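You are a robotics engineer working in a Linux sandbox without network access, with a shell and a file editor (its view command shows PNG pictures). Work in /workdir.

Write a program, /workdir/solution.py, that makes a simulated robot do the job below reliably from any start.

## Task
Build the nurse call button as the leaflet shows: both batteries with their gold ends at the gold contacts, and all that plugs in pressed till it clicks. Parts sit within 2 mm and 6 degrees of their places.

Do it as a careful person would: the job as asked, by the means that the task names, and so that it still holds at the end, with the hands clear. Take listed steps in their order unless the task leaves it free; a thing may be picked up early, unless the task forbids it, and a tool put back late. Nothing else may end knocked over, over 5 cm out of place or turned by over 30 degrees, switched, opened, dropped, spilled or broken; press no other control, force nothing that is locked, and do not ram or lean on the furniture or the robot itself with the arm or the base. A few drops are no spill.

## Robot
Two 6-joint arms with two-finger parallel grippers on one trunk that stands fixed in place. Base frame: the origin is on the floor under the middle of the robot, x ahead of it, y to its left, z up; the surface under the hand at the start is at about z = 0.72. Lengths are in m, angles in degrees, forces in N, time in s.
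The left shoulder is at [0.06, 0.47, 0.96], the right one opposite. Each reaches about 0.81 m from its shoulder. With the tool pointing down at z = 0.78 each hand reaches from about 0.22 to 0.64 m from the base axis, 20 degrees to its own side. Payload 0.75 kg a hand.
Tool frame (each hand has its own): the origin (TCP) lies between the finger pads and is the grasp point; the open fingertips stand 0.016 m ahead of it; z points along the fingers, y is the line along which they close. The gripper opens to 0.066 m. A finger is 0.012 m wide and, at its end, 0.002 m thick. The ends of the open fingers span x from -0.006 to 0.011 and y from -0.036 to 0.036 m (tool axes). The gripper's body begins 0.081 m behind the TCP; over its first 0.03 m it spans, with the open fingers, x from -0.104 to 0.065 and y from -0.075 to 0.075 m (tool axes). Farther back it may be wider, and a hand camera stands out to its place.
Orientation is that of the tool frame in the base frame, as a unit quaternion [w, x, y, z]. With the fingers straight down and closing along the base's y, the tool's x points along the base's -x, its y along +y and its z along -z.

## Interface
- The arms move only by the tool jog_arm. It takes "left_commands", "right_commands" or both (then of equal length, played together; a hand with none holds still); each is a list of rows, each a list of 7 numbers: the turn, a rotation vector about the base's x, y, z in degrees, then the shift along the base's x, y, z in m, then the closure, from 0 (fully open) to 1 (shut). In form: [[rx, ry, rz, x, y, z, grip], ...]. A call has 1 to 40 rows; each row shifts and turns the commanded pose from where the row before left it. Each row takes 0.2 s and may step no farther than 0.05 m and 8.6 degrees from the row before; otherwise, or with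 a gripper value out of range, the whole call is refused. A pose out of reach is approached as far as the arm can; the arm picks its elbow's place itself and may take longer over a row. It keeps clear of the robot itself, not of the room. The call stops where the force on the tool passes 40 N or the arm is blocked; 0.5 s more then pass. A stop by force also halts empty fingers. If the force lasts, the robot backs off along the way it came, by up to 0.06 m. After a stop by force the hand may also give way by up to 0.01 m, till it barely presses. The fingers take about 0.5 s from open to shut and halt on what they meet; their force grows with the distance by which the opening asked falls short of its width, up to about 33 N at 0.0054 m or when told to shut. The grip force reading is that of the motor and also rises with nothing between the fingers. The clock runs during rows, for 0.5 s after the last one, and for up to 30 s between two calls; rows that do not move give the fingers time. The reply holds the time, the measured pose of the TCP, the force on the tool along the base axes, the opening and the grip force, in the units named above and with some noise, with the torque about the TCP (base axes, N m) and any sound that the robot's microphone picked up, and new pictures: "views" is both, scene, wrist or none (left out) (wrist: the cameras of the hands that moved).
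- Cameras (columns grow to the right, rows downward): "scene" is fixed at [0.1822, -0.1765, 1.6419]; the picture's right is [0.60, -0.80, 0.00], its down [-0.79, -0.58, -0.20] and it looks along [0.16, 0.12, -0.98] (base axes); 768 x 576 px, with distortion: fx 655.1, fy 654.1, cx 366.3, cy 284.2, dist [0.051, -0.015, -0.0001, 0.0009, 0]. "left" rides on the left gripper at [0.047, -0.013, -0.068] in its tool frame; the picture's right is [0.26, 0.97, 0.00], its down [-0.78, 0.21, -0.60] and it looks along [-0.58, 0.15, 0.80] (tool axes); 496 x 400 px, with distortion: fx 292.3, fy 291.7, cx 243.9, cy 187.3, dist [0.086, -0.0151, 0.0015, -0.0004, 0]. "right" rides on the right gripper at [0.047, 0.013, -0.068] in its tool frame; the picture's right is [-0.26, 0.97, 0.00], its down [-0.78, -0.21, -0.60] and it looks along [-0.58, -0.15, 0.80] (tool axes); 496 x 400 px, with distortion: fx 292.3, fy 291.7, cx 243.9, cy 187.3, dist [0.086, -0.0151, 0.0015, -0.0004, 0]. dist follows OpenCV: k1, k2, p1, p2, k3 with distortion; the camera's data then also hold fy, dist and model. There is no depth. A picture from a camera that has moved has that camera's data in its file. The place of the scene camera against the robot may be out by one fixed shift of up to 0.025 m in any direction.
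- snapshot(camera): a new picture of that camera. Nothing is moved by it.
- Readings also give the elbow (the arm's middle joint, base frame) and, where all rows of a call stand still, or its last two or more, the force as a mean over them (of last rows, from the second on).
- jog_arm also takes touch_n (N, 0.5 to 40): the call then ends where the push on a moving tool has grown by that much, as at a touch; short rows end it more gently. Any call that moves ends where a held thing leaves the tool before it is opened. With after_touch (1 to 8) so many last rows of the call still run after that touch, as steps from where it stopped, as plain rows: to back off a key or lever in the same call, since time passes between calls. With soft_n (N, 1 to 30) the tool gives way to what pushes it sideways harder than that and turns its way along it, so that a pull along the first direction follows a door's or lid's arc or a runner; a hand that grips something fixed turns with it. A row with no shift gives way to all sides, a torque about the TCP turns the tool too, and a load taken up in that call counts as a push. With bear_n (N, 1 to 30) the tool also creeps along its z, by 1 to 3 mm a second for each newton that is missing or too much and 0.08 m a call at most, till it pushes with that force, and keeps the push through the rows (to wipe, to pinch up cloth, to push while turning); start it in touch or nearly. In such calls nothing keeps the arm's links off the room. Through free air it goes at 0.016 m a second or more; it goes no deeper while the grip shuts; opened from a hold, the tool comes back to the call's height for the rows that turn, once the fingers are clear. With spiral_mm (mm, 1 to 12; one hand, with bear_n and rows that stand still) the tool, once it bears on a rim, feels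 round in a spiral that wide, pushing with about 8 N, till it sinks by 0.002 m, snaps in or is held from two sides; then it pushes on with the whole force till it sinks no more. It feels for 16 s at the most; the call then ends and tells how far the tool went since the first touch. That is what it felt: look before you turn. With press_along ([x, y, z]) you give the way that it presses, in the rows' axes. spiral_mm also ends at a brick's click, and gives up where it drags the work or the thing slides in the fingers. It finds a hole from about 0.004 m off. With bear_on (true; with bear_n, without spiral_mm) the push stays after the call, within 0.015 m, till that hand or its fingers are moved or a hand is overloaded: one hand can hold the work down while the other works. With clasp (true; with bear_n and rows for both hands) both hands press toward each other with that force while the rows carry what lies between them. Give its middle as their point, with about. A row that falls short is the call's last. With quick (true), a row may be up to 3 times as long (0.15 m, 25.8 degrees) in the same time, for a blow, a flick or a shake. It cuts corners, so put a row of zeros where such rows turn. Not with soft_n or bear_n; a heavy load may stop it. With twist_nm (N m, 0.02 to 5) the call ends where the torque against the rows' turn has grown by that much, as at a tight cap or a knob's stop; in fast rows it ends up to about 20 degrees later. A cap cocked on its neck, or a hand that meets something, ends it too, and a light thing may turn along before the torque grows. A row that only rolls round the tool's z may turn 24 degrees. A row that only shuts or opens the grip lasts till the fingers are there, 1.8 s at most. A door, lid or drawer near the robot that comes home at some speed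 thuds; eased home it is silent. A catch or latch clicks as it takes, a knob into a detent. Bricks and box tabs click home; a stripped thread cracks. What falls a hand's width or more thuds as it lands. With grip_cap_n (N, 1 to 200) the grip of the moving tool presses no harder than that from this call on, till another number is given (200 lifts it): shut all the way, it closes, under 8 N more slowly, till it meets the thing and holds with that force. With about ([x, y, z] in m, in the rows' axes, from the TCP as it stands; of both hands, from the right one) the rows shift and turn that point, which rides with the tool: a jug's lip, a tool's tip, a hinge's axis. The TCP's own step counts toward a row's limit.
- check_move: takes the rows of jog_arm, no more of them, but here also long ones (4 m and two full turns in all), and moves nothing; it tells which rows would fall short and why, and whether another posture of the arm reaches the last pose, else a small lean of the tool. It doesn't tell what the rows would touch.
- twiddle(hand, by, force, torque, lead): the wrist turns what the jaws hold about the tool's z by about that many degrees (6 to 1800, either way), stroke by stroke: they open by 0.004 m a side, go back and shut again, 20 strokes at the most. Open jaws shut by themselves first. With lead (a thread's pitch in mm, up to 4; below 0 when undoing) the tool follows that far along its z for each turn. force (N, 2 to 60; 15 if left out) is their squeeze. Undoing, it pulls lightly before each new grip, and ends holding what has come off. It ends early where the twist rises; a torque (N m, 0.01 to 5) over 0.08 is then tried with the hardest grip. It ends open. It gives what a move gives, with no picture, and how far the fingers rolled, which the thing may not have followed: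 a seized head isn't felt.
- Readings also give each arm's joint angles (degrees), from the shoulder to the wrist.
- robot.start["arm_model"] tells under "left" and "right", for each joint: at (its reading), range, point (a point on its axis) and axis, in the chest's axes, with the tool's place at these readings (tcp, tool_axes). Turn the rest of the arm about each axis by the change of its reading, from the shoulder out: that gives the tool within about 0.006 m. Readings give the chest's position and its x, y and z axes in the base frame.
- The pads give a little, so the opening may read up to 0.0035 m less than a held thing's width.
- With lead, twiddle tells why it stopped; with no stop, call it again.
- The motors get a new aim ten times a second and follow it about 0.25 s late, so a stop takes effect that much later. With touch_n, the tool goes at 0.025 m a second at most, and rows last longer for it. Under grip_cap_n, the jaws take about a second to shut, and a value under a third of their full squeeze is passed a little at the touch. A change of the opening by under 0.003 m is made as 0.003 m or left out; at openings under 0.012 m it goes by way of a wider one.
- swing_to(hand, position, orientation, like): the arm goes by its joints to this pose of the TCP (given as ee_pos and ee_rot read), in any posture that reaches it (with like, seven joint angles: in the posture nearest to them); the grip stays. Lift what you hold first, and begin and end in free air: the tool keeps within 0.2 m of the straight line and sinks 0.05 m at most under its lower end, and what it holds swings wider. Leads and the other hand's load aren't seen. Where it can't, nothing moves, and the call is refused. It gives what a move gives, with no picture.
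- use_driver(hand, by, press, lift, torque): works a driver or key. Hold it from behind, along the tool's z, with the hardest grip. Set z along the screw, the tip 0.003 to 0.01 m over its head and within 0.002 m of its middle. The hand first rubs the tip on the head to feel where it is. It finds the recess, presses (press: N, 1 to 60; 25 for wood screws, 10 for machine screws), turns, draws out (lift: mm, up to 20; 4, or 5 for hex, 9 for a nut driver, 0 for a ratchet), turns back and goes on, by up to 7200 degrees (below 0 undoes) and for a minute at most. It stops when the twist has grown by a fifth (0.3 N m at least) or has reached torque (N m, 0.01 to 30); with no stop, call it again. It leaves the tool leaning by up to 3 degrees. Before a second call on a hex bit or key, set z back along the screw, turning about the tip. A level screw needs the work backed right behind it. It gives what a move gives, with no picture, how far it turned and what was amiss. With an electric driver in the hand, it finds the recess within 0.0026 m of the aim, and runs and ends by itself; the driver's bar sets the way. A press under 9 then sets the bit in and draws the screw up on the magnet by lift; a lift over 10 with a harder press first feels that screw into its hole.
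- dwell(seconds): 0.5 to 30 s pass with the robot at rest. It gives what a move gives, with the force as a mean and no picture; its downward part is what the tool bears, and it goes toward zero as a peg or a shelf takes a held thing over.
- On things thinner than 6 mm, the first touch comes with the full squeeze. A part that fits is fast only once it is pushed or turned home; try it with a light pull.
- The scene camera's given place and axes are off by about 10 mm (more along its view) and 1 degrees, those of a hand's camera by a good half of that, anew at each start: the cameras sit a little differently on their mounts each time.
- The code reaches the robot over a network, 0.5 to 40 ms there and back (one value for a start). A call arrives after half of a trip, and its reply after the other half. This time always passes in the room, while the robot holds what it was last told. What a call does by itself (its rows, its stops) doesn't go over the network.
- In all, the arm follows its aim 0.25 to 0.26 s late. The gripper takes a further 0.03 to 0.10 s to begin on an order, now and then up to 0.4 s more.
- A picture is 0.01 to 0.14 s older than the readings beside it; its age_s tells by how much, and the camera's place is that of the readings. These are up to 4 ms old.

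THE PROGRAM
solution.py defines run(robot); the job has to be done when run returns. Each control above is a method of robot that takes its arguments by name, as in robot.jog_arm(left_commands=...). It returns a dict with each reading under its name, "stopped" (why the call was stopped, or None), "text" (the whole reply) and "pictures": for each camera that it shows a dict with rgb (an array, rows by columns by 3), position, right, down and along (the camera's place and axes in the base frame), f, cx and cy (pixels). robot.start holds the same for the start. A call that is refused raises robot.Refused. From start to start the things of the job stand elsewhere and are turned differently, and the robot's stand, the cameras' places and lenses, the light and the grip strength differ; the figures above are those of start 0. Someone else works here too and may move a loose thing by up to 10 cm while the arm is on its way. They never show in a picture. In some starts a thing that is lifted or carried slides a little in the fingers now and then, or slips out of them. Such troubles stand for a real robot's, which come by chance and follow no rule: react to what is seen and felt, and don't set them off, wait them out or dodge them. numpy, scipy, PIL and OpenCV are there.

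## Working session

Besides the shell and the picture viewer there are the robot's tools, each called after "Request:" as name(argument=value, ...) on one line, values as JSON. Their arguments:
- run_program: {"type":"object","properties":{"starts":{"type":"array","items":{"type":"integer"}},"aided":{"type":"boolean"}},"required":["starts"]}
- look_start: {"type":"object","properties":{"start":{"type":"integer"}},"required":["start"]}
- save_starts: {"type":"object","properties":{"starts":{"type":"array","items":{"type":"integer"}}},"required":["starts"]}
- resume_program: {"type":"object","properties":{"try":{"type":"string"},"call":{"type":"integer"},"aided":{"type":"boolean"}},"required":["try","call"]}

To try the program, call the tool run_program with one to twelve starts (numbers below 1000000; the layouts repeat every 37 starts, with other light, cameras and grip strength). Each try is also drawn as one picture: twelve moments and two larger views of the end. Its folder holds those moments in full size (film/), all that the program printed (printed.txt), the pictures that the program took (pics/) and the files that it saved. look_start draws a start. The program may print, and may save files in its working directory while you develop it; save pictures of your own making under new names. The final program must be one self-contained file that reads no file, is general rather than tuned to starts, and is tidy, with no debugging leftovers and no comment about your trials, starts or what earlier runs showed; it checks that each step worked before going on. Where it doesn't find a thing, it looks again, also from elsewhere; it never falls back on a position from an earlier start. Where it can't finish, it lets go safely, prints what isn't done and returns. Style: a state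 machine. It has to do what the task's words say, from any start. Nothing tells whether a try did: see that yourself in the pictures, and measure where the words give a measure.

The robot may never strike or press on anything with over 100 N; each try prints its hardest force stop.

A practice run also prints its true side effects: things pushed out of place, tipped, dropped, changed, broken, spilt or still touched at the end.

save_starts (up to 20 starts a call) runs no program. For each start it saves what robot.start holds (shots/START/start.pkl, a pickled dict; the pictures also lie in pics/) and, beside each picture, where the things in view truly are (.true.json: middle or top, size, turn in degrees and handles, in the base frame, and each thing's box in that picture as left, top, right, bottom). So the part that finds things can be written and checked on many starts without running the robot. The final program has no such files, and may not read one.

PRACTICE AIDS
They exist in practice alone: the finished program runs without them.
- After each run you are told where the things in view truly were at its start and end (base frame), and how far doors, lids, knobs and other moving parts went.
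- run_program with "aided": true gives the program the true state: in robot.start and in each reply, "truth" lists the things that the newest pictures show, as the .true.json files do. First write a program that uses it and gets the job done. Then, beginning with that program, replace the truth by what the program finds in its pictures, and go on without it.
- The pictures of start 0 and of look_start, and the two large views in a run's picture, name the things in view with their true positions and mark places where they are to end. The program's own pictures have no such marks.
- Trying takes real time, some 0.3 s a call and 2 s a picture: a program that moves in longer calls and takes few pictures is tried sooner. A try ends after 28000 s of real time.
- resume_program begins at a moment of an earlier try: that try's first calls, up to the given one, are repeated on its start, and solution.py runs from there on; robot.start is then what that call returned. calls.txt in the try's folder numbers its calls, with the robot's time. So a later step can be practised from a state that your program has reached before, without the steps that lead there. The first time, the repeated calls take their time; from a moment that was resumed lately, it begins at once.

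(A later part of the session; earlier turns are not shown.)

```bash
cd /workdir && cat src/c_models.py src/d_view.py
```

```text
# ---------------------------------------------------------------- the things of the job
# The work board's frame lies on its top under the middle of the nest: x runs toward the battery end, y toward the
# leaflet, z up. Each part's frame lies under the middle of its foot. Sizes are in mm.

PLATE, BOARD_TOP, COVER_TOP = 5.0, 2.0, 27.0
TABLE_HEIGHT, MAT_THICKNESS = 0.72, 9.0
MAT = [box("purple", 0, -50, (-MAT_THICKNESS, 0), 580, 270),
       box("table", 0, 540, (-40, -MAT_THICKNESS), 2000, 1500, MUTE), box("grey", 0, 0, (-740, -729), 5000, 5000, MUTE),
       box("purple", 0, 0, (0, 3), 182, 70, MUTE),
       box("purple", -185, 35, (0, 8), 70, 26, MUTE),
       *[box("purple", 165, y, (0, 4), 10, 3, MUTE) for y in (-43, -27, 27, 43)]]
LEAFLET = [Solid(BOX, "white", (0, 0, 124), (420, 3, 326), turn=rot_x(-36 * DEG))]
LEAFLET_PLACE = np.array([0, 187, 0]) * MM


def back_solids():
    solids = [box("white", 0, 0, (PLATE - 0.6, PLATE - 0.3), 170, 58)]
    for y in (-12, 12):
        solids += [disc("white", x, y, (PLATE, 10), 8, MUTE) for x in (-73, 15)]
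        solids.append(box("white", -29, y, (PLATE, 10), 8, 8, MUTE))
    solids += [disc("white", x, 12, (PLATE, 16), 3.6, MUTE) for x in (-73, 15)]
    solids += [box("white", x, y, (PLATE, 11), 8, 3, MUTE) for x in (-78, 78) for y in (-24, 24)]
    for y in (-12.5, 12.5):
        solids.append(box("black", 53, y, (PLATE, 9.3), 39.7, 9.7))
        solids += [box("white", x, y, (9.3, 9.4), length, width) for x, length, width in
                   ((46.5, 6, 1.6), (59, 6, 1.6), (59, 1.6, 6))]
        solids += [box("black", x, y + side * 8.95, (PLATE, 16.3), 5.6, 2.8) for x in (38, 68) for side in (-1, 1)]
        solids.append(box("gold", 80.2, y, (PLATE, 20.1), 2.4, 10))
        solids.append(box("grey", 25.8, y, (PLATE, 20.1), 2.4, 10, MUTE))
    return solids


def board_solids():
    top = BOARD_TOP
    post, ink = (top, top + 6), (top, top + 0.01)
    return [box("green", 0, 0, (0, top), 100, 36),
            *[disc("hole", x, 12, (top, top + 0.05), 4.6) for x in (-44, 44)],
            disc("gold", -35, 0, post, 5, MUTE), disc("white", -35, 0, ink, 15, DRAWN),
            disc("gold", -11, 0, post, 7, MUTE), disc("white", -11, 0, ink, 18, DRAWN),
            box("gold", 17, 0, post, 6, 6, MUTE), box("white", 17, 0, ink, 16, 16, DRAWN),
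            box("gold", 40.5, -5, post, 4, 12, MUTE), box("white", 40.5, -5, ink, 14, 24, DRAWN)]


def rod(colour, x, diameter):
    return Solid(CYLINDER, colour, ((x[0] + x[1]) / 2, 0, 0), (diameter, diameter, x[1] - x[0]), turn=rot_y(90 * DEG))


BACK, BOARD = back_solids(), board_solids()
LAMP = [disc("white", 0, 0, (0, 9.6), 13), disc("cream", 0, 0, (9.6, 11.5), 7.4), disc("cream", 0, 0, (11.5, 14), 5, MUTE)]
BUZZER = [disc("black", 0, 0, (0, 12), 16), disc("grey", 0, 0, (12, 12.05), 2.8)]
SWITCH = [box("blue", 0, 0, (0, 11), 14, 14), disc("black", 0, 0, (11, 13.7), 6.3)]
RADIO = [box("grey", 0, 0, (0, 12), 12, 20, SHINY), box("grey", 0, 0, (-0.05, 0), 5.4, 13.4, SHINY)]
BATTERY = [rod("blue", (-25, 10.1), 13.8), rod("gold", (10.1, 25), 13.8)]
COVER = [box("white", 0, 0, (0, COVER_TOP), 170, 57.5),
         disc("hole", -12, 0, (COVER_TOP - 2.1, COVER_TOP + 0.02), 24.5, HOLLOW),
         disc("hole", -64.3, 0, (COVER_TOP - 2.1, COVER_TOP + 0.02), 12, HOLLOW)]
LENS = [disc("red", 0, 0, (0, 5), 12), disc("red", 0, 0, (5, 14.9), 18), dome("red", 14.9, 2.1, 17.7)]
KEY = [disc("orange", 0, 0, (0, 7), 24), disc("orange", 0, 0, (7, 15), 36), dome("orange", 15, 2, 35.7)]


# ---------------------------------------------------------------- the hand, in its tool frame

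WIDEST = 0.066
FINGERTIP = np.array([3.5, 0, 16]) * MM
FINGER_SECTIONS = np.array([  # z; x from, to; y from, to beyond half the opening
    (16, -1.5, 8.45, -0.08, 1.57), (-14, -12.2, 14.5, 2.9, 14.8), (-56, -28, 33, 6.5, 30)])
HAND_BODY = [box("black", -4, 0, (-108, -75), 52, 150, MUTE), box("black", -78, 0, (-135, -86), 50, 50, MUTE),
             box("black", 52, 0, (-92, -64), 28, 52, MUTE), box("black", 0, 0, (-250, -115), 75, 85, MUTE)]
HAND_BOUNDS = [box("black", 2.5, 0, (0, 16), 17, 72), box("black", -19.5, 0, (-111, -81), 169, 150)]

# The robot's own platform, in the base frame: the hands must keep ahead of it or above it.
PLATFORM_FRONT, PLATFORM_TOP = 0.178, 0.872
PLATFORM = [box("grey", -30, 0, (780, 855), 400, 1200, MUTE)]


def finger_solids(opening):
    solids = []
    for side in (-1, 1):
        for k, style in enumerate((PLAIN, MUTE)):
            corners = [(section[1 + i], side * (opening / MM / 2 + section[3 + j]), section[0])
                       for i in (0, 1) for j in (0, 1) for section in FINGER_SECTIONS[k:k + 2]]
            solids.append(wedge("black", np.array(corners), style))
    return solids


# ---------------------------------------------------------------- pictures and fitting shapes to them

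class View:
    """One picture with its lens, the camera's pose as best known, and what the fingers hide."""

    def __init__(self, picture):
        self.rgb = np.asarray(picture["rgb"])[..., :3].astype(np.float32)
        self.height, self.width = self.rgb.shape[:2]
        self.focal = np.array([picture["f"], picture.get("fy", picture["f"])])
        self.centre = np.array([picture["cx"], picture["cy"]])
        self.lens = np.array(picture.get("dist", np.zeros(5)), float)
        axes = np.array([picture["right"], picture["down"], picture["along"]]).T
        self.read = pose(picture["position"], Rotation.from_matrix(axes).as_matrix())
        self.camera = self.read
        self.hidden = np.zeros((self.height, self.width), np.uint8)

    def project(self, points, camera=None):
        p = apply(inv(self.camera if camera is None else camera), points)
        x, y = np.moveaxis(np.clip(p[..., :2] / np.maximum(p[..., 2:], 1e-4), -1.6, 1.6), -1, 0)
        k1, k2, p1, p2 = self.lens[:4]
        r = x * x + y * y
        radial = 1 + k1 * r + k2 * r * r
        bent = (x * radial + 2 * p1 * x * y + p2 * (r + 2 * x * x), y * radial + p1 * (r + 2 * y * y) + 2 * p2 * x * y)
        return np.stack(bent, -1) * self.focal + self.centre

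    def rays(self, pixels):
        K = np.array([[self.focal[0], 0, self.centre[0]], [0, self.focal[1], self.centre[1]], [0, 0, 1]])
        flat = cv2.undistortPoints(np.asarray(pixels, float).reshape(-1, 1, 2), K, self.lens)[:, 0]
        return unit(np.c_[flat, np.ones(len(flat))]) @ self.camera[:3, :3].T

    def shows(self, pixels, margin=2):
        u, v = np.moveaxis(np.rint(pixels).astype(int), -1, 0)
        inside = (u >= margin) & (u < self.width - margin) & (v >= margin) & (v < self.height - margin)
        return inside & (self.hidden[np.clip(v, 0, self.height - 1), np.clip(u, 0, self.width - 1)] == 0)

    def sample(self, pixels, image=None):
        image = self.rgb if image is None else image
        return cv2.remap(image, pixels.astype(np.float32), None, cv2.INTER_LINEAR, borderMode=cv2.BORDER_REPLICATE)

    def sees(self, points, bodies, margin=8):
        """Which of the points lie in the picture with nothing before them."""
        ways = points - self.camera[:3, 3]
        clear = cast(bodies, self.camera[:3, 3], unit(ways))[0] > norm(ways) - 3 * MM
        return clear & (ways @ self.camera[:3, 2] > 0) & self.shows(self.project(points), margin)

    def render(self, bodies):
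        """Every second pixel of every second row: where it is, and the point and the paint that it should show."""
        pixels = np.stack(np.meshgrid(np.arange(0.5, self.width, 2), np.arange(0.5, self.height, 2)), -1)
        rays, shape = self.rays(pixels), pixels.shape[:2]
        depth, paint, _ = cast(bodies, self.camera[:3, 3], rays)
        return pixels, (self.camera[:3, 3] + rays * np.minimum(depth, 9)[:, None]).reshape(*shape, 3), paint.reshape(shape)

    def hide(self, bodies):
        met = (self.render(bodies)[2] >= 0).astype(np.uint8)
        self.hidden = cv2.dilate(cv2.resize(met, (self.width, self.height)), np.ones((7, 7)))

    def read_colours(self, bodies, purple):
        """Rates how unlike each paint each pixel is, from 0 to 1. The light is taken from the work board, whose tint
        is returned (`purple` where too little of it shows); work board and table are matched patch by patch."""
        pixels, points, paint = self.render(bodies)
        tint = tints(self.rgb)
        small, near = self.sample(pixels, tint), self.shows(pixels) & (norm(points - self.camera[:3, 3]) < 0.5)
        grounds = [cv2.erode((near & (paint == k)).astype(np.uint8), np.ones((3, 3))) > 0 for k in range(2)]
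        if grounds[0].sum() > 2000:
            purple = np.median(small[grounds[0]], 0)
        grain, tint, small = (1.5 / np.exp(tint[..., 0])) ** 2, tint - purple, small - purple
        window = (int(0.035 * self.focal[0] / max(self.camera[2, 3] - TABLE_HEIGHT, 0.1)),) * 2
        self.unlike = np.zeros((len(TINTS), self.height, self.width), np.float32)
        for k, (dark, bright, *chroma) in enumerate(TINTS):
            usual, width = np.array(chroma[::2]), np.array(chroma[1::2])
            if k < 2:
                weight = (grounds[k] & (norm((small[..., 1:] - usual) / width) < (3, 6)[k])).astype(np.float32)
                shift = cv2.blur((small[..., 1:] - usual) * weight[..., None], window) / (cv2.blur(weight, window) + 0.005)[..., None]
                usual = usual + cv2.resize(shift, (self.width, self.height))
            off = ((tint[..., 1:] - usual) ** 2 / (width ** 2 + grain[..., None])).sum(2)
            off += ((tint[..., 0] - np.clip(tint[..., 0], dark, bright)) / 0.2) ** 2
            self.unlike[k] = np.minimum(off / 10, 1)
        return purple

    def evidence(self, pixels, behind):
        """How much these pixels speak for each paint, from -1 to 1, against the paints expected `behind`."""
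        u, v = np.moveaxis(np.rint(pixels).astype(int), -1, 0)
        u, v = np.clip(u, 0, self.width - 1), np.clip(v, 0, self.height - 1)
        unlike = self.unlike[:, v, u]
        return (np.minimum(unlike[:2].min(0), self.unlike[behind, v, u]) - unlike) * self.shows(pixels, 0)


class Edges:
    """Where the targets' outlines should show: points, picture normals and the colour step along each normal."""

    def __init__(self, view, targets, others, spacing):
        eye = view.camera[:3, 3]
        found = [np.zeros((0, 9))]
        for solids, T in targets:
            for number, solid in enumerate(solids):
                if solid.style != MUTE:
                    frame = T @ solid.frame
                    far = max(norm(frame[:3, 3] - eye), 0.07)
                    p, t = outline(solid, apply(inv(T), eye), spacing * far / view.focal[0])
                    found.append(np.c_[apply(frame, p * solid.half), unit(t * solid.half) @ frame[:3, :3].T,
                                       np.tile((solid.paint, solid.style, number), (len(p), 1))])
        found = np.vstack(found)
        found = found[view.shows(view.project(found[:, :3]), 4) & ((found[:, :3] - eye) @ view.camera[:3, 2] > 0.02)]
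        X, tangent, (own, style, number) = found[:, :3], found[:, 3:6], found[:, 6:].astype(int).T
        ray, far = unit(X - eye), norm(X - eye)
        across = unit(np.cross(ray, tangent)) / view.focal[0] * np.where(style == DRAWN, 2, 1.2)[:, None]
        depth, paint, _ = cast(targets + others, eye, unit(np.vstack([ray - across, ray + across])))
        depth, paint = depth.reshape(2, -1), paint.reshape(2, -1)
        keep = (depth.max(0) > far - np.where(style == HOLLOW, 9, 1.5) * MM) & (depth.min(0) < far + 4 * MM)
        keep &= (paint >= 0).all(0) & (norm(np.cross(ray, tangent)) > 0.25)
        keep &= np.where(style == DRAWN, paint[0] == paint[1],
                         (paint == own).any(0) & ((paint[0] != paint[1]) | (style == SHINY)))
        step = LOG_COLOUR[np.where(style == DRAWN, own, paint[1])] - LOG_COLOUR[paint[0]]
        outward = np.where(style == DRAWN, 0, np.sign(depth[1].clip(0, 9) - depth[0].clip(0, 9)))
        self.points, self.step, self.style, self.solid = X[keep], step[keep], style[keep], number[keep]
        self.outward = (outward * (paint[0] != paint[1]))[keep]
        self.pixels = view.project(self.points)
        normal = unit(view.project(self.points + 1e-4 * tangent[keep]) - self.pixels)[:, ::-1] * (1, -1)
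        beside = view.project(self.points + 0.1 * across[keep]) - self.pixels
        self.normals = normal * np.sign((normal * beside).sum(1))[:, None]

    def search(self, view, reach):
        """Looks along each normal for the expected step or line; returns its offset in pixels and its strength."""
        k = 2 if reach <= 6 else 1
        offsets = np.arange(-reach - 3, reach + 3.01, 1 / k)
        line = self.pixels[:, None] + offsets[:, None] * self.normals[:, None]
        side = (self.normals[:, ::-1] * (1, -1))[:, None] * 1.2
        profile = (view.sample(line - side) + view.sample(line) + view.sample(line + side)) / 3
        logs, drawn = np.log(profile + 12), (self.style == DRAWN)[:, None]
        weight = self.step - 0.6 * self.step.mean(1, keepdims=True)
        weight /= np.maximum((weight * self.step).sum(1, keepdims=True), 0.04)
        level = (logs * weight[:, None]).sum(2)
        ridge = level - np.maximum(np.roll(level, 2 * k, 1), np.roll(level, -2 * k, 1))
        rise = np.where(drawn, ridge, np.roll(level, -k, 1) - np.roll(level, k, 1))
        contrast = 2 * norm(np.roll(logs, -k, 1) - np.roll(logs, k, 1)) - 0.08
        rise = np.minimum(np.where((self.style == SHINY)[:, None], contrast, rise), 1.5)
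        rise[~view.shows(line, 0) | (np.abs(offsets) > reach)] = 0
        best = np.argmax(rise * (1 - 0.5 * (offsets / (reach + 1)) ** 2), 1)
        best = np.clip(best, 3 * k, len(offsets) - 1 - 3 * k)
        rows = np.arange(len(best))
        near = best[:, None] + np.arange(-2 * k, 2 * k + 1)
        colours = profile[rows[:, None], near]
        slope = (np.diff(colours, axis=1) * unit(colours[:, -1] - colours[:, 0])[:, None]).sum(2)
        bright = (colours[:, 1:] + colours[:, :-1]).sum(2)
        peak = np.where(drawn, bright - bright.min(1, keepdims=True), slope)
        peak = np.maximum(peak - 0.4 * peak.max(1, keepdims=True), 0) + 1e-9
        return (peak * (offsets[near][:, 1:] - 0.5 / k)).sum(1) / peak.sum(1), rise[rows, best]


class Fit:
    """A fitted frame, what the picture alone says of it, and how strongly each expected edge point was found."""

    def __init__(self, frame, information=np.zeros((6, 6)), strengths=np.zeros(0)):
        self.frame, self.information = frame, information
        self.found, self.expected = int((strengths > 0.15).sum()), len(strengths)
        self.support = self.found / max(self.expected, 1)
        self.merit = np.minimum(strengths, 0.7).sum() * self.support + 1e-6 * self.expected


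def fit(view, solids, others, frame, prior, reaches=(5, 3, 2), spacing=3.0, start=None):
    """Moves the solids' frame until their edges meet the picture's.

    `prior` is the information matrix that ties the frame to where it was; the search begins at `start`. A seventh
    unknown takes up how much blur swells or shrinks the whole outline.
    """
    current = frame if start is None else start
    tie = np.diag(np.full(7, 1 / 0.2 ** 2))
    tie[:6, :6] = prior
    for reach in reaches:
        edges = Edges(view, [(solids, current)], others, spacing)
        X = edges.points
        if len(X) < 8:
            return Fit(current)
        offset, strength = edges.search(view, reach)
        pull = ((view.project(X + 1e-5 * np.eye(3)[:, None]) - edges.pixels) * edges.normals).sum(2).T / 1e-5
        J = np.c_[pull, np.cross(X - current[:3, 3], pull), edges.outward]
        trust = np.clip((strength - 0.08) / 0.25, 0, 1) / (0.5 ** 2 * max(1, len(X) / 40))
        away, change = np.r_[gap(current, frame), 0], np.zeros(7)
        for scale in np.geomspace(reach * 1.2, max(0.8, reach * 0.25), 6):
            weight = trust / (1 + ((offset - J @ change) / scale) ** 2) ** 2
            H = (J.T * weight) @ J
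            change = np.linalg.solve(H + tie, J.T @ (weight * offset) - tie @ away)
        current = nudge(current, change[:6])
    information = H[:6, :6] - np.outer(H[6, :6], H[6, :6]) / (H[6, 6] + tie[6, 6])
    return Fit(current, information, strength * (np.abs(offset - J @ change) < 1.2))


def spread(shift, turn):
    """The covariance of independent errors: shifts in mm and turns in degrees, one or three of each."""
    return np.diag(np.r_[np.ones(3) * shift * MM, np.ones(3) * turn * DEG] ** 2)


def tints(rgb):
    """Each pixel's brightness, red against green, and blue against yellow, as logarithms."""
    mix = np.array([[1 / 3, 1 / 3, 1 / 3], [1, -1, 0], [-0.5, -0.5, 1]], np.float32)
    return np.log(cv2.GaussianBlur(rgb, (0, 0), 0.8) + 4) @ mix.T
```

```bash
cd /workdir && cat src/e_belief.py src/f_arm.py src/g_parts.py
```

```text
# ---------------------------------------------------------------- what is known, and how well

def moved(value, step):
    return nudge(value, step) if value.ndim == 2 else value + step


class Belief:
    """An extended Kalman filter over poses and joint errors, six numbers to a key."""

    def __init__(self):
        self.value, self.slot, self.cov = {}, {}, np.zeros((0, 0))

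    def linearise(self, function, keys):
        """The pose that `function` gives now, and how it depends on the keys."""
        base, H = function(), np.zeros((6, len(self.cov)))
        for key in keys:
            kept = self.value[key]
            for i, step in enumerate(1e-5 * np.eye(6)):
                self.value[key] = moved(kept, step)
                H[:, self.slot[key].start + i] = gap(function(), base) / 1e-5
            self.value[key] = kept
        return base, H

    def define(self, key, function, keys, noise):
        """Makes `key` what `function` gives from `keys`, with new errors of covariance `noise`."""
        if key not in self.slot:
            self.slot[key] = slice(len(self.cov), len(self.cov) + 6)
            self.cov = np.pad(self.cov, (0, 6))
        self.value[key], H = self.linearise(function, keys)
        slot, cross = self.slot[key], H @ self.cov
        self.cov[slot], self.cov[:, slot] = cross, cross.T
        self.cov[slot, slot] = cross @ H.T + noise

    def loosen(self, key, noise):
        self.cov[self.slot[key], self.slot[key]] += noise

    def fade(self, key, keep, sigma):
        """Lets an error that comes and goes forget all but the share `keep` of itself."""
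        slot = self.slot[key]
        self.value[key] = self.value[key] * keep
        self.cov[slot] *= keep[:, None]
        self.cov[:, slot] *= keep
        self.loosen(key, np.diag((1 - keep ** 2) * sigma ** 2))

    def doubt(self, H, step, prior):
        """Widens the covariance along the errors that would explain a surprising measured `step`."""
        errors = self.cov @ H.T @ prior @ step
        self.cov += np.outer(errors, errors)

    def update(self, H, information, pull, floor):
        """Takes in a measurement in information form, trusted no better than the covariance `floor`."""
        soften = np.linalg.inv(np.eye(6) + information @ floor)
        information, pull = soften @ information, soften @ pull
        cross = self.cov @ H.T
        gain = cross @ np.linalg.inv(np.eye(6) + information @ H @ cross)
        step = gain @ pull
        self.cov -= gain @ information @ cross.T
        self.cov = (self.cov + self.cov.T) / 2
        for key, slot in self.slot.items():
            self.value[key] = moved(self.value[key], step[slot])


# ---------------------------------------------------------------- the arms

UPPER_ARM, FOREARM, HAND = np.array([0.05955, 0, 0.3]), 0.3, 0.1998
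DOWN = np.diag([-1.0, 1.0, -1.0])
JOINT_LOW, JOINT_HIGH = np.array([[-150, -60, 24, -125, 16, -168], [150, 67, 165, 125, 120, 168]]) * DEG
JOINT_SPARE = np.array([5, 1.3, 3, 10, 2, 2]) * DEG
JOINT_ERROR = np.array([0.9, 0.5, 0.5, 2.3, 1.0, 3.2]) * DEG
JOINT_SLACK = np.array([0.06, 0.05, 0.05, 0.2, 0.2, 0.2]) * DEG
STIFFNESS = np.array([43, 265, 227, 10, 37, 10.0])
LEARNING = np.array([0.6, 0.6, 0.6, 0.25, 0.25, 0.25])


class Trouble(Exception):
    """A step that did not work out; the job decides how to go on."""


class Slip(Trouble):
    """The held part has left the fingers."""


def arm_pose(shoulder, q, jacobian=False):
    turns = [rot_z(q[0])]
    for rot, angle in zip((rot_y, rot_y, rot_z, rot_y, rot_z), q[1:]):
        turns.append(turns[-1] @ rot(angle))
    elbow = shoulder + turns[1] @ UPPER_ARM
    wrist = elbow + turns[2][:, 2] * FOREARM
    T = pose(wrist + turns[5][:, 2] * HAND, turns[5])
    if not jacobian:
        return T
    axes = np.array([turn[:, k] for turn, k in zip(turns, (2, 1, 1, 2, 1, 2))])
    return np.c_[np.cross(axes, T[:3, 3] - np.array([shoulder, shoulder, elbow, wrist, wrist, wrist])), axes].T


def arm_joints(shoulder, T):
    """The elbow-up joint angles for one tool pose or a stack of them; the arm is stretched where it falls short."""
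    R = T[..., :3, :3]
    x, y, z = np.moveaxis(T[..., :3, 3] - R[..., 2] * HAND - shoulder, -1, 0)
    upper, crank = norm(UPPER_ARM), np.arctan2(UPPER_ARM[0], UPPER_ARM[2])
    bend = np.arccos(np.clip((x * x + y * y + z * z - upper ** 2 - FOREARM ** 2) / (2 * upper * FOREARM), -1, 1))
    waist = np.arctan2(y, x)
    lift = np.arctan2(np.hypot(x, y), z) - np.arctan2(FOREARM * np.sin(bend), upper + FOREARM * np.cos(bend))
    c, s, cp, sp = np.cos(waist), np.sin(waist), np.cos(lift + bend), np.sin(lift + bend)
    M = np.stack([np.stack(row, -1) for row in ((c * cp, s * cp, -sp), (-s, c, 0 * c), (c * sp, s * sp, cp))], -2) @ R
    return np.stack([waist, lift - crank, bend + crank, np.arctan2(M[..., 1, 2], M[..., 0, 2]),
                     np.arccos(np.clip(M[..., 2, 2], -1, 1)), np.arctan2(M[..., 2, 1], -M[..., 2, 0])], -1)


def sag(q):
    """How far each joint's command must lie from it to bear the arm's weight."""
    upper, fore = np.sin(q[1] + 0.196), np.sin(q[1] + q[2])
    return np.array([0, 0.4 - 0.44 * upper - 1.48 * fore, -0.5 * fore, 0, 0, 0]) * DEG


def friction(q):
    """How much farther it must lie to make the joint move."""
    return np.array([0.25, 0.31 + 0.55 * abs(np.sin(q[1] + 0.196)), 0.33, 0.14, 0.14, 0.25]) * DEG


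class Arm:
    """One arm: where its tool and camera truly are, and moves that make up for its soft, sticky joints."""

    def __init__(self, rig, side):
        self.rig, self.side, self.belief = rig, side, rig.belief
        start = rig.robot.start
        self.shoulder = start["chest position"] + start["arm_model"][side]["point"][1] @ np.array(start["chest axes"])
        self.keys = [(side, name) for name in ("stand", "errors", "slack", "mount")]
        self.stand, self.errors, self.slack, self.mount = self.keys
        self.belief.define(self.stand, lambda: pose(self.shoulder), [], spread((2.5, 2, 1.5), (0.2, 0.25, 0.1)))
        self.belief.define(self.errors, lambda: np.zeros(6), [], np.diag(JOINT_ERROR ** 2))
        self.belief.define(self.slack, lambda: np.zeros(6), [], np.diag(JOINT_SLACK ** 2))
        self.joints = None
        self.read(start)
        mount = inv(self.reading) @ View(start["pictures"][side]).read
        self.belief.define(self.mount, lambda: mount, [], spread((4.5, 4.5, 6), 0.5))
        self.command, self.anchored = self.reading, False
        self.opening, self.held = WIDEST, None
        self.drag, self.lead = np.zeros(6), np.zeros((2, 6))
        self.berth, self.calibrations = 4 * MM, 0
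        self.purple = np.array([4.36, 0.01, 0.49], np.float32)

    def read(self, reply):
        w, x, y, z = reply[self.side + "_ee_rot"]
        self.reading = pose(reply[self.side + "_ee_pos"], Rotation.from_quat((x, y, z, w)).as_matrix())
        joints = arm_joints(self.shoulder, self.reading)
        if self.joints is not None:
            self.belief.fade(self.slack, np.exp(-np.abs(joints - self.joints) / (12 * DEG)), JOINT_SLACK)
        self.joints, self.gap = joints, reply[self.side + "_finger_gap"]

    def error(self):
        return self.belief.value[self.errors] + self.belief.value[self.slack]

    def tool(self, joints=None):
        """Where the tool truly is, or would be at other joint readings."""
        return self.belief.value[self.stand] @ arm_pose(0, (self.joints if joints is None else joints) + self.error())

    def camera(self):
        return self.tool() @ self.belief.value[self.mount]

    def solve(self, T):
        """The joint readings at which the tool truly has the pose T."""
        return arm_joints(0, inv(self.belief.value[self.stand]) @ T) - self.error()

    def reach(self, T):
        """The same, kept within the joints' ranges."""
        return np.clip(self.solve(T), JOINT_LOW - JOINT_SPARE, JOINT_HIGH + JOINT_SPARE)

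    def anchor(self, T):
        """Swings to a pose in free air, which also tells exactly what the arm is commanded to do."""
        q = self.reach(T) + sag(self.reach(T))
        command = arm_pose(self.shoulder, q)
        x, y, z, w = Rotation.from_matrix(command[:3, :3]).as_quat()
        like = q / DEG * ((-1, 1, 1, -1, 1, -1) if self.side == "left" else 1)
        reply = self.rig.call("swing_to", hand=self.side, position=command[:3, 3].tolist(),
                              orientation=np.array([w, x, y, z]).tolist(), like=np.insert(like, 2, 0).tolist())
        self.command, self.anchored, self.drag = command, True, np.zeros(6)
        self.heed(reply)

    def heed(self, reply):
        """Raises what went wrong in a move; what the arm is commanded to do is then known only roughly."""
        short = "out of reach" in reply["text"]
        if not short and not reply["stopped"]:
            return
        self.command = arm_pose(self.shoulder, self.joints + sag(self.joints))
        self.anchored, self.drag = False, np.zeros(6)
        if "robot's body" in reply["text"]:
            self.berth += 2 * MM
        if "left the tool" in (reply["stopped"] or ""):
            raise Slip(f"the part slipped out of the {self.side} hand")
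        raise Trouble(f"the {self.side} arm " + ("fell short" if short else "was stopped"))

    def send(self, commands, openings=None):
        """Plays joint commands as rows, split where a step would be too long."""
        rows, q = [], arm_joints(self.shoulder, self.command)
        for k, target in enumerate(commands):
            self.opening = self.opening if openings is None else openings[k]
            closure = float(np.clip(1 - self.opening / WIDEST, 0, 1))
            for n in range(1, 99):
                poses = [self.command] + [arm_pose(self.shoulder, q + (target - q) * (i + 1) / n) for i in range(n)]
                steps = np.array([gap(b, a) for a, b in zip(poses, poses[1:])])
                if norm(steps[:, :3]).max() < 0.045 and norm(steps[:, 3:]).max() < 8.3 * DEG:
                    break
            rows += [[*(step[3:] / DEG).tolist(), *step[:3].tolist(), closure] for step in steps]
            self.command, q = poses[-1], target
        for first in range(0, len(rows), 40):
            self.heed(self.rig.call("jog_arm", views="none", **{self.side + "_commands": rows[first:first + 40]}))

    def drive(self, q, push=0):
        """The command that brings the joints to q against weight and friction, and pushes down with `push` newtons."""
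        lead = friction(q) + np.where(self.drag > 0, *self.lead)
        return q + sag(q) + lead * self.drag - arm_pose(self.shoulder, q, True)[2] * push / STIFFNESS

    def follow(self, path, rest=1):
        """Moves through a list of joint readings."""
        commands, last = [], self.joints
        for q in path:
            self.drag = np.clip(self.drag + (q - last) / (0.1 * DEG), -1, 1)
            commands.append(self.drive(q))
            last = q
        self.send(commands + commands[-1:] * rest)

    def line(self, T, step=0.012):
        """Joint readings along the straight way to the pose T."""
        here = self.tool()
        way = gap(T, here)
        n = int(max(norm(way[:3]) / step, norm(way[3:]) / (6 * DEG))) + 1
        return [self.reach(nudge(here, way * (k + 1) / n)) for k in range(n)]

    def move(self, T, step=0.012):
        self.follow(self.line(T, step))

    def rise(self, height):
        self.move(raised(self.tool(), height), 0.006)

    def settle(self, T, tolerance, tries=8):
        """Corrects until the fingertips are where the pose T puts them, learning each joint's friction in either
        direction on the way; returns the miss that is left."""
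        goal = self.reach(T)
        for attempt in range(tries + 1):
            miss = apply(T, FINGERTIP) - apply(self.tool(), FINGERTIP)
            near = norm(miss * (1, 1, 0.5)) < tolerance * (1 + attempt / 6)
            if attempt == tries or near and norm(gap(T, self.tool())[3:]) < 1.2 * DEG:
                return miss
            self.follow([goal])
            lesson = (goal - self.joints) * LEARNING * np.array([self.drag > 0.9, -1.0 * (self.drag < -0.9)])
            self.lead = np.clip(self.lead + np.clip(lesson, -0.25 * DEG, 0.25 * DEG), -0.5 * DEG, 0.7 * DEG)

    def press(self, T, forces, done):
        """Goes down to the pose T and pushes on, harder step by step until `done()`, keeping the wrist from
        bending; then takes the force off."""
        bend = np.zeros(6)
        try:
            self.move(T, 0.003)
            for force in forces:
                if done():
                    break
                off = self.tool()[:3, 3] - T[:3, 3]
                level = pose(T[:3, 3] + np.r_[np.clip(off[:2], -1.5 * MM, 1.5 * MM), off[2]], T[:3, :3])
                bend[3:] = np.clip(bend + 0.6 * (self.reach(level) - self.joints), -3 * DEG, 3 * DEG)[3:]
                self.drag = np.sign(self.reach(raised(level, -MM)) - self.reach(level)) * (1, 1, 1, 0, 0, 0)
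                command = self.drive(self.reach(raised(level, -MM)), force) + bend
                command = np.clip(command, JOINT_LOW - 2 * JOINT_SPARE, JOINT_HIGH + 2 * JOINT_SPARE)
                self.send([(command + arm_joints(self.shoulder, self.command)) / 2] + [command] * 3)
        except Slip:
            raise
        except Trouble:
            pass
        self.drag = np.zeros(6)
        self.send([self.drive(self.joints, 2)] * 2)

    def grip(self, opening, pace=0.0032):
        steps = np.linspace(self.opening, opening, max(int(abs(opening - self.opening) / pace), 1) + 1)[1:]
        self.send([arm_joints(self.shoulder, self.command)] * (len(steps) + 1), [*steps, opening])


class Rig:
    """The robot: passes calls on, keeps both arms' readings and counts the clicks that it hears."""

    def __init__(self, robot):
        self.robot, self.belief, self.clicks = robot, Belief(), 0
        self.arms = [Arm(self, side) for side in ("left", "right")]

    def call(self, control, **arguments):
        try:
            reply = getattr(self.robot, control)(**arguments)
        except self.robot.Refused as refusal:
            raise Trouble(f"{control} was refused: {refusal}") from refusal
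        for arm in self.arms:
            if arm.side + "_ee_pos" in reply:
                arm.read(reply)
        self.clicks += any(word in str(reply.get("heard")) for word in ("snap", "click"))
        return reply


# ---------------------------------------------------------------- the parts, their places and how to hold them

class Grip:
    """A way to hold a part: the tool's pose in the part's frame, its fingertips `depth` beyond `point` (mm)."""

    def __init__(self, width, point, turn, depth, cost):
        self.tool = pose(np.array(point) * MM - turn @ (FINGERTIP - UP * depth * MM), turn)
        self.width, self.cost = width * MM, cost


def grips(width, point, yaws=(0,), rolls=(0,), lean=171, depth=0.0, cost=0.0):
    """Grips that close across the part's side, leaning up to `lean` degrees from its axis."""
    return [Grip(width, point, rot_z(yaw * DEG) @ rot_y(pitch * DEG) @ rot_x(roll * DEG) @ DOWN,
                 max(depth, 2 * abs(np.sin(pitch * DEG))), cost + (roll / 4.5) ** 2)
            for yaw in yaws for pitch in range(-lean, lean + 10, 9) for roll in rolls]


def end_grips(height, yaws=(0,)):
    """Grips that close on the part's top and foot."""
    return [Grip(height, (0, 0, height / 2), rot_z(yaw * DEG) @ rot_x(roll * DEG) @ DOWN, 3, 1.5)
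            for yaw in yaws for roll in (-90, 90)]


def turns(count, rot=rot_z):
    return np.array([pose(turn=rot(2 * np.pi * k / count)) for k in range(count)])


class Thing:
    """Something on the table. A part also has its place in a host, the turns that leave it the same, its grips,
    how far above its place it first meets the host (mm), whether it clicks in and whether it may topple."""

    def __init__(self, name, solids, host=None, place=(0, 0, 0), alike=turns(1), holds=(), entry=0, clicks=True,
                 topples=True):
        self.name, self.solids, self.host, self.alike, self.grips = name, solids, host, alike, holds
        self.place, self.entry, self.clicks, self.topples = pose(np.array(place) * MM), entry * MM, clicks, topples
        self.points = skin(solids, 4 * MM) if holds else skin(solids[:1], 40 * MM)
        self.centre = (self.points.min(0) + self.points.max(0)) / 2
        self.radius = norm(self.points - self.centre).max()
        self.paints = sorted({solid.paint for solid in solids[:2] if solid.style in (PLAIN, SHINY)} - {PAINT["hole"]})
        self.shiny = solids[0].style == SHINY
        self.known, self.flat, self.sure, self.holder, self.seated = False, True, False, None, False
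        self.clicked, self.ruled_out = False, []


def job_things():
    """The work board, the leaflet, the back, and the parts in the leaflet's order."""
    rolls, square, top = (-9, -5, 0, 5, 9), (0, 90, 180, 270), BOARD_TOP
    mat = Thing("work board", MAT)
    back = Thing("back", BACK, mat)
    board_grips = [grip for x in (-24, -12, 0, 12, 24)
                   for grip in grips(36, (x, 0, 1), (0, 180), (-4, 0, 4), 45, 3, (x / 25) ** 2)]
    board_grips += grips(7, (-11, 0, 5), range(0, 360, 15), lean=45, depth=1, cost=2)
    board_grips += grips(6, (17, 0, 5), square, (-5, 0, 5), 45, 1, 2.5)
    board_grips += grips(12, (40.5, -5, 5), (0, 180), (-5, 0, 5), 45, 1, 4)
    board = Thing("circuit board", BOARD, back, (-29, 0, 10), turns(1), board_grips, 6, clicks=False, topples=False)
    cover_grips = [grip for x in (-54, -36, -18, 0, 18, 36, 54)
                   for grip in grips(58, (x, 0, 19), (0, 180), rolls, 45, 2, (x / 25) ** 2)]
    cover = Thing("cover", COVER, back, (0, 0, PLATE), turns(1), cover_grips, 16, topples=False)
    return [
        mat, Thing("leaflet", LEAFLET, mat), back, board,
        Thing("buzzer", BUZZER, board, (-11, 0, top), turns(24), grips(16, (0, 0, 6)) + end_grips(12), 6),
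        Thing("lamp", LAMP, board, (-35, 0, top), turns(24), grips(13, (0, 0, 5)) + end_grips(14), 6),
        Thing("radio", RADIO, board, (40.5, -5, top), turns(2),
              grips(20, (0, 0, 6), (0,), rolls) + grips(12, (0, 0, 6), (90,), rolls) + end_grips(12, (0, 90)), 6),
        Thing("switch", SWITCH, board, (17, 0, top), turns(4), grips(14, (0, 0, 5.5), (0,), rolls) + end_grips(14), 6),
        *[Thing("battery", BATTERY, back, (53, y, 16), turns(36, rot_x),
                grips(14, (0, 0, 0), (0, 180), lean=72, depth=2) + grips(50, (0, 0, 0), (90, 270), lean=0, depth=3, cost=2),
                11.5, topples=False) for y in (12.5, -12.5)],
        cover,
        Thing("lens", LENS, cover, (-64.3, 0, COVER_TOP - 5), turns(24), grips(18, (0, 0, 10), depth=0.5) + end_grips(17), 5),
        Thing("key", KEY, cover, (-12, 0, COVER_TOP - 6), turns(24), grips(36, (0, 0, 11), depth=0.5) + end_grips(17), 6)]
```

```bash
cd /workdir && cat src/h_scene.py src/i_find.py
```

```text
# ---------------------------------------------------------------- keeping track of the scene

class Scene:
    """Where the things are. A loose thing's pose is kept in the base frame, a held one's in its hand's, and one
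    that is fast in its host goes with the host."""

    def __init__(self, rig):
        self.rig, self.belief = rig, rig.belief
        self.things = job_things()
        self.mat, self.leaflet, self.back, *self.parts = self.things
        self.leaflet.place = pose(LEAFLET_PLACE)

    def fast(self, thing):
        return thing is self.leaflet or thing.seated and thing.clicks

    def pose(self, thing):
        if self.fast(thing):
            return self.seat(thing)
        return thing.holder.tool() @ self.belief.value[thing] if thing.holder else self.belief.value[thing]

    def keys(self, thing):
        return self.keys(thing.host) if self.fast(thing) else [thing] + (thing.holder.keys[:-1] if thing.holder else [])

    def seat(self, part):
        return self.pose(part.host) @ part.place

    def centre(self, thing):
        return apply(self.pose(thing), thing.centre)

    def loose(self):
        return [part for part in self.parts if not part.seated and not part.holder]

    def bodies(self, *without):
        return [(t.solids, self.pose(t)) for t in self.things if t.known and t not in without] + [(PLATFORM, pose())]

    def begin(self, mat):
        self.belief.define(self.mat, lambda: mat, [], spread((16, 16, 3), (0.1, 0.1, 1.5)))
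        self.mat.known = self.leaflet.known = True
        self.put(self.back, mat, spread((0.7, 0.7, 0.1), (0.1, 0.1, 0.5)))

    def put(self, thing, T, noise, on=None):
        """Takes the thing to lie at T, as surely as `noise` says against the thing `on` which it rests."""
        on = on or self.mat
        local = inv(self.pose(on)) @ T
        self.let_go(thing)
        self.belief.define(thing, lambda: self.pose(on) @ local, self.keys(on), noise)
        thing.known = True

    def take(self, arm, part, grip):
        """The part is now between the fingers, which have centred it and turned it to face them."""
        self.belief.define(part, lambda: inv(arm.tool()) @ self.pose(part), arm.keys[:-1] + [part], 0)
        tips = grip.tool @ pose(FINGERTIP)
        held = self.belief.value[part] @ tips
        self.belief.value[part] = nudge(held, gap(pose(FINGERTIP), held) * (0, 1, 0, 1, 0, 1)) @ inv(tips)
        part.holder, arm.held = arm, part
        self.slide(part, 1)

    def slide(self, part, amount):
        """Allows for the held part having slid or turned between the fingers, by about `amount` millimetres."""
        H = self.belief.value[part]
        lever = np.eye(6)
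        lever[:3, 3:] = np.cross(np.eye(3), H[:3, 3] - FINGERTIP).T
        self.belief.loosen(part, lever @ spread((0.8, 0.25, 1), (0.3, 0.7, 0.4)) @ lever.T * amount ** 2)

    def let_go(self, part):
        if part.holder:
            self.belief.define(part, lambda: self.pose(part), self.keys(part), 0)
            part.holder.held = part.holder = None

    def jostle(self):
        """Allows for the work having shifted under a push."""
        for thing in (self.mat, self.back, self.parts[0]):
            if thing.known and not thing.holder:
                self.belief.loosen(thing, spread((0.8, 0.8, 0.03), (0.02, 0.02, 0.25)))

    def view(self, arm, picture=None):
        view = View(picture or self.rig.call("snapshot", camera=arm.side)["pictures"][arm.side])
        view.arm, view.camera = arm, arm.camera()
        view.fingers = finger_solids(arm.gap)
        if arm.calibrations < 3 and arm.opening == WIDEST:
            arm.calibrations += self.calibrate(view)
        view.hide([(view.fingers, arm.tool())])
        return view

    def look(self, arm, tries=3):
        """A new picture, tied to the work board, the back and the circuit board on it."""
        view = self.view(arm)
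        marks = [self.mat, self.back] + [part for part in self.parts if part.seated and not part.topples and part.radius > 0.04]
        view.tied = [self.track(view, thing, tries).good for thing in marks]
        view.local = inv(self.pose(self.mat)) @ view.camera
        return view

    def survey(self, arm, tries=4):
        """The same, made ready for finding parts by their colours."""
        view = self.look(arm, tries)
        arm.purple = view.read_colours(self.bodies(), arm.purple)
        return view

    def measure(self, view, solids, others, locate, keys, tries, least=0.5, floor=0.15):
        """Fits solids to the picture, whose pose `locate` gives from the keys, and learns from it if they are there."""
        arm = view.arm
        camera = view.camera = arm.camera()
        frame, H = self.belief.linearise(lambda: camera @ inv(arm.camera()) @ locate(), {*arm.keys, *keys})
        doubt = H @ self.belief.cov @ H.T + spread(floor, 0.15)
        prior = np.linalg.inv(doubt)
        points = apply(frame @ solids[0].frame, CUBE * solids[0].half)
        draws = np.random.default_rng(0).multivariate_normal(np.zeros(6), doubt, max(tries, 8))
        blur = np.median([norm(view.project(apply(nudge(frame, d) @ inv(frame), points)) - view.project(points))
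                          for d in draws])
        reaches = [reach for reach in (24, 14, 8) if reach < 4 * blur + 1] + [5, 3, 2]
        best = Fit(frame)
        for k in range(tries):
            result = fit(view, solids, others, frame, prior, reaches, start=nudge(frame, 1.5 * draws[k] * (k > 0)))
            best = max(best, result, key=lambda option: option.merit)
            if k >= blur - 4 and (best.support > 0.8 or not best.expected):
                break
        step = gap(best.frame, frame)
        best.surprise = np.sqrt(step @ prior @ step)
        plain = best.support > 0.75 and best.found > 50
        best.good = best.support >= least and best.found >= 10 and (best.surprise < 6 or plain)
        if best.good:
            if best.surprise > 4:
                self.belief.doubt(H, step, prior)
            pull = best.information @ step + (prior @ step if best.surprise <= 4 else 0)
            self.belief.update(H, best.information, pull, spread(floor, 0.15))
            view.camera = arm.camera()
        return best

    def track(self, view, thing, tries=6):
        solids, own, floor = (MAT + BACK[:1], self.back, 0.8) if thing is self.mat else (thing.solids, thing, 0.15)
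        others = self.bodies(thing, own) + [(view.fingers, view.arm.tool())]
        return self.measure(view, solids, others, lambda: self.pose(thing), self.keys(thing), tries, floor=floor)

    def calibrate(self, view):
        """Finds how the camera sits on its hand from the outlines of the open fingers."""
        arm = view.arm
        backdrop = [([box("table", 0, 0, (300, 310), 3000, 3000)], arm.camera())]
        return self.measure(view, view.fingers, backdrop, arm.tool, [], tries=40, least=0.75).good


# ---------------------------------------------------------------- finding things

FIELD, CELL = np.array([[-360, -216], [360, 124]]) * MM, 2 * MM
FIELD_GRID = np.stack(np.meshgrid(*[np.arange(low, high, CELL) for low, high in FIELD.T], [0.0]), -1)[:, :, 0]
ALONG_LEAFLET = np.arange(-0.29, 0.29, CELL)
FOUND, CERTAIN = 0.85, 1.5


def find_work_board(view):
    """The work board's frame from a picture of the whole table, as the place where a rectangle of its size is
    most purple against its surroundings; None if its edges are not there."""
    height, cell = TABLE_HEIGHT + MAT_THICKNESS * MM, 5 * MM
    purple = np.clip(tints(view.rgb)[..., 1:].sum(2), -0.2, 0.6)
    grid = np.stack([*np.meshgrid(*[np.arange(-0.7, 0.7, cell)] * 2), np.zeros((280, 280))], -1)
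    inner = np.rint(2 * MAT[0].half[:2] / cell).astype(int)
    best, middle = -np.inf, None
    for yaw in np.arange(-180, 0, 2.5) * DEG:
        frame = pose((0.4, 0, height), rot_z(yaw))
        flat = view.sample(view.project(apply(frame, grid)), purple)
        score = 2 * cv2.boxFilter(flat, -1, tuple(inner), normalize=False) - cv2.boxFilter(flat, -1, tuple(inner + 16), normalize=False)
        score -= np.median(flat) * (2 * inner.prod() - (inner + 16).prod())
        if score.max() > best:
            best, middle = score.max(), frame @ pose(grid.reshape(-1, 3)[score.argmax()])
    frame = middle @ pose(-MAT[0].frame[:3, 3] * (1, 1, 0))
    result = fit(view, MAT, [], frame, np.linalg.inv(spread(15, (1, 1, 3))), (14, 8, 5, 3))
    return result.frame if result.support > 0.4 else None


def leaflet_votes(scene, view):
    """How much the picture speaks for paper rather than table at each place along the leaflet's foot."""
    sheet = scene.pose(scene.mat) @ pose(LEAFLET_PLACE) @ LEAFLET[0].frame
    points = apply(sheet, np.stack(np.meshgrid(ALONG_LEAFLET, 0, np.arange(-0.14, -0.09, 0.005)), -1)[0])
    seen = view.sees(points.reshape(-1, 3), []).reshape(points.shape[:2])
    return ((view.sample(view.project(points), view.unlike[PAINT["table"]]) - 0.5) * seen).mean(1)


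def place_leaflet(scene, votes):
    shifts = np.arange(-0.06, 0.06, CELL)
    fits = (np.abs(ALONG_LEAFLET - shifts[:, None]) < LEAFLET[0].half[0]) @ votes - np.abs(shifts)
    scene.leaflet.place = pose(LEAFLET_PLACE + (shifts[fits.argmax()], 0, 0))


class Ground:
    """How high the known things stand above the work board's top, over the field where parts may lie."""

    def __init__(self, scene, *without):
        self.frame = scene.pose(scene.mat)
        eye = apply(self.frame, 100 * UP)
        ways = apply(self.frame, FIELD_GRID).reshape(-1, 3) - eye
        depth = cast(scene.bodies(scene.leaflet, *without)[:-1], eye, unit(ways))[0]
        self.height = np.maximum(norm(ways) - depth, -MAT_THICKNESS * MM).reshape(FIELD_GRID.shape[:2])

    def under(self, points):
        cells = np.rint((apply(inv(self.frame), points)[:, :2] - FIELD[0]) / CELL).astype(int)
        column, row = np.clip(cells, 0, np.array(self.height.shape[::-1]) - 1).T
        return self.height[row, column] + self.frame[2, 3]

    def rest(self, part, centre, turn):
        """How high the middle of a part that is so turned comes to lie, and whether the ground is level there."""
        offsets = (part.points - part.centre) @ turn.T
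        inner, outer = self.under(centre + offsets * 0.6), self.under(centre + offsets + 4 * MM * unit(offsets))
        return (inner - offsets[:, 2]).max(), np.ptp(outer) < 2 * MM


def attitudes(part):
    """The different ways in which a part may lie: its turn, how unusual that is, and whether it lies on a face."""
    ways = [(np.eye(3), 0, True), (rot_x(12 * DEG), 0.3, False), (rot_y(12 * DEG), 0.3, False)]
    if part.topples:
        ways[1:] = [(rot(angle * DEG), cost, angle % 90 == 0) for rot in (rot_x, rot_y)
                    for angle, cost in ((90, 0.1), (180, 0.15), (28, 0.25), (62, 0.35))]
    result, known = [], np.zeros((0, 9))
    for turn, cost, flat in ways:
        for R in turns(24)[:, :3, :3] @ turn:
            if not len(known) or (known @ R.ravel()).max() < 1 + 2 * np.cos(8 * DEG):
                result.append((R, cost, flat))
                known = np.vstack([known, (R @ part.alike[:, :3, :3]).reshape(-1, 9)])
    return result


class Patch:
    """The piece of a picture round a spot: how much each pixel speaks for each paint, and the ray through the
    middle of those that speak for the part."""

    def __init__(self, scene, view, part, spot):
        view.camera = scene.pose(scene.mat) @ view.local
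        self.view, self.part, self.eye = view, part, view.camera[:3, 3]
        self.others = scene.bodies(part) + [(view.fingers, view.camera @ inv(scene.belief.value[view.arm.mount]))]
        far, self.aim = norm(spot - self.eye), unit(spot - self.eye)
        steps = np.linspace(-1, 1, 44) * (1.3 * part.radius + 12 * MM) / far
        side = unit(np.cross(self.aim, view.camera[:3, 1]))
        self.rays = unit(self.aim + steps[:, None, None] * side + steps[:, None] * np.cross(self.aim, side)).reshape(-1, 3)
        pixels = view.project(self.eye + self.rays)
        depth, behind, _ = cast(self.others, self.eye, self.rays)
        self.free = view.shows(pixels, 0) & (depth > far - part.radius - 10 * MM)
        self.gain = np.maximum(view.evidence(pixels, behind), -0.3 if part.shiny else -1) * self.free
        likely = np.maximum(self.gain[part.paints].max(0) - 0.15, 0)
        for margin in (10, 8, 6, 4, 3, 3):
            weight = likely * (norm(self.rays - self.aim) < (part.radius + margin * MM) / far)
            self.aim = unit(weight @ self.rays + 1e-6 * self.aim)
        self.mass, self.ring = weight.sum(), 2 * np.pi * part.radius * view.focal[0] / far / 3

    def compare(self, T):
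        """How well the part at T fills the pixels that speak for it, and the ray that its middle should be on."""
        paint = cast([(self.part.solids, T)], self.eye, self.rays)[1]
        covered = np.flatnonzero((paint >= 0) & self.free)
        own = covered[np.isin(paint[covered], self.part.paints)]
        middle = unit(apply(T, self.part.centre) - self.eye)
        if len(own) < 8:
            return 0, middle
        fill = 2 * self.gain[paint[covered], covered].sum() / (len(covered) + self.mass + 10)
        return fill, unit(middle + self.aim - unit(self.rays[own].sum(0)))


def crossing(eyes, rays, height, weight):
    """The point nearest to these lines of sight, drawn toward the given height."""
    across = np.eye(3) - rays[:, :, None] * rays[:, None]
    return np.linalg.solve(across.sum(0) + weight * np.outer(UP, UP), np.einsum("nij,nj->i", across, eyes) + weight * height * UP)


class Guess:
    """One way in which a part may lie at a spot, and how well that explains the pictures."""

    def __init__(self, patches, ground, spot, turn, oddness, flat):
        self.patches, self.oddness, self.flat, part = patches, oddness, flat, patches[0].part
        eyes, rays = np.array([(patch.eye, patch.aim) for patch in patches]).swapaxes(0, 1)
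        for _ in range(3):
            height, level = ground.rest(part, spot, turn)
            self.sure = level and flat
            spot = crossing(eyes, rays, height, 9 if self.sure else 0.05)
            self.pose = pose(spot - turn @ part.centre, turn)
            fills, rays = map(np.array, zip(*[patch.compare(self.pose) for patch in patches]))
        self.merit = fills.mean() - 0.3 * oddness

    def noise(self, shift, yaw):
        lean = (0.7 if self.sure else 3) if self.flat else 10
        return spread((shift, shift, 0.5 if self.sure else 3), (lean, lean, yaw))

    def refine(self):
        """Fits the outline to one picture after the other, and rates the guess by edges and colours together."""
        part = self.patches[0].part
        prior, scores = np.linalg.inv(self.noise(3 + part.radius / MM / 8, 10)), []
        for patch in self.patches:
            result = fit(patch.view, part.solids, patch.others, self.pose, prior, (8, 5, 3, 2))
            self.pose, prior = result.frame, np.linalg.inv(np.linalg.inv(prior + result.information) + spread(0.7, 0.4))
            edges = (1.7 * result.found - 0.7 * result.expected) / max(patch.ring, 10)
            scores.append(edges + patch.compare(self.pose)[0])
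        self.merit = np.mean(scores) - self.oddness
        return self


def identify(scene, part, views, spot):
    """The best guess at how the part lies near the spot, or None if its colours are not there."""
    patches = [patch for patch in (Patch(scene, view, part, spot) for view in views) if patch.mass > 8]
    if not patches:
        return None
    ground = Ground(scene, part, *[other for other in scene.loose() if other.topples])
    guesses = sorted((Guess(patches, ground, spot, *way) for way in attitudes(part)), key=lambda guess: -guess.merit)
    chosen = guesses[:8] + [guess for guess in guesses[8:] if not guess.oddness][:2]
    return max((guess.refine() for guess in chosen), key=lambda guess: guess.merit)


def locate(scene, part, views, spot, least=FOUND):
    """Looks for the part near the spot, and takes it to lie there if the pictures bear that out."""
    guess = identify(scene, part, views, spot)
    if guess is None or guess.merit < least:
        return False
    scene.put(part, guess.pose, guess.noise(2, 4))
    part.flat, part.sure = guess.flat, guess.sure
    return True


def sightings(scene, view, part, unexplained):
    """The spots where the picture shows the part's colours although nothing known has them there."""
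    grid = apply(scene.pose(scene.mat), FIELD_GRID + UP * part.centre[2])
    pixels = view.project(grid)
    flat = view.sample((pixels - 0.5) / 2, unexplained[part.paints].max(0).clip(0, 1)) * view.shows(pixels, 0)
    score = cv2.GaussianBlur(flat * ((grid - view.camera[:3, 3]) @ view.camera[:3, 2] > 0), (0, 0), part.radius / CELL / 2)
    spots = []
    while score.max() > 0.12 and len(spots) < 3:
        spot = grid.reshape(-1, 3)[score.argmax()]
        score[norm(grid - spot) < 2 * part.radius + 5 * MM] = 0
        if all(norm(spot - wrong) > 0.012 for wrong in part.ruled_out):
            spots.append(spot)
    return spots


def review(scene, view, *settled):
    """Brings the loose parts up to date with a picture: those that should show in it, and those that do so anew."""
    view.hide([(view.fingers, view.arm.tool()), (LEAFLET, scene.pose(scene.leaflet))])
    parts = sorted((part for part in scene.loose() if part not in settled), key=lambda part: (part.shiny, -part.radius))
    for part in [part for part in parts if part.known]:
        centre = scene.centre(part)
        if view.sees(centre + 0.6 * part.radius * np.c_[CUBE[::2, :2], np.zeros(4)], scene.bodies(part)).all():
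            part.known = locate(scene, part, [view], centre, FOUND / 2)
            if part.known:
                parts.remove(part)
    unexplained = None
    for part in sorted(parts, key=lambda part: part.known):
        if unexplained is None:
            pixels, _, behind = view.render(scene.bodies())
            unexplained = view.evidence(pixels, behind)
        if any(locate(scene, part, [view], spot, CERTAIN if part.known else FOUND)
               for spot in sightings(scene, view, part, unexplained)):
            unexplained = None
```

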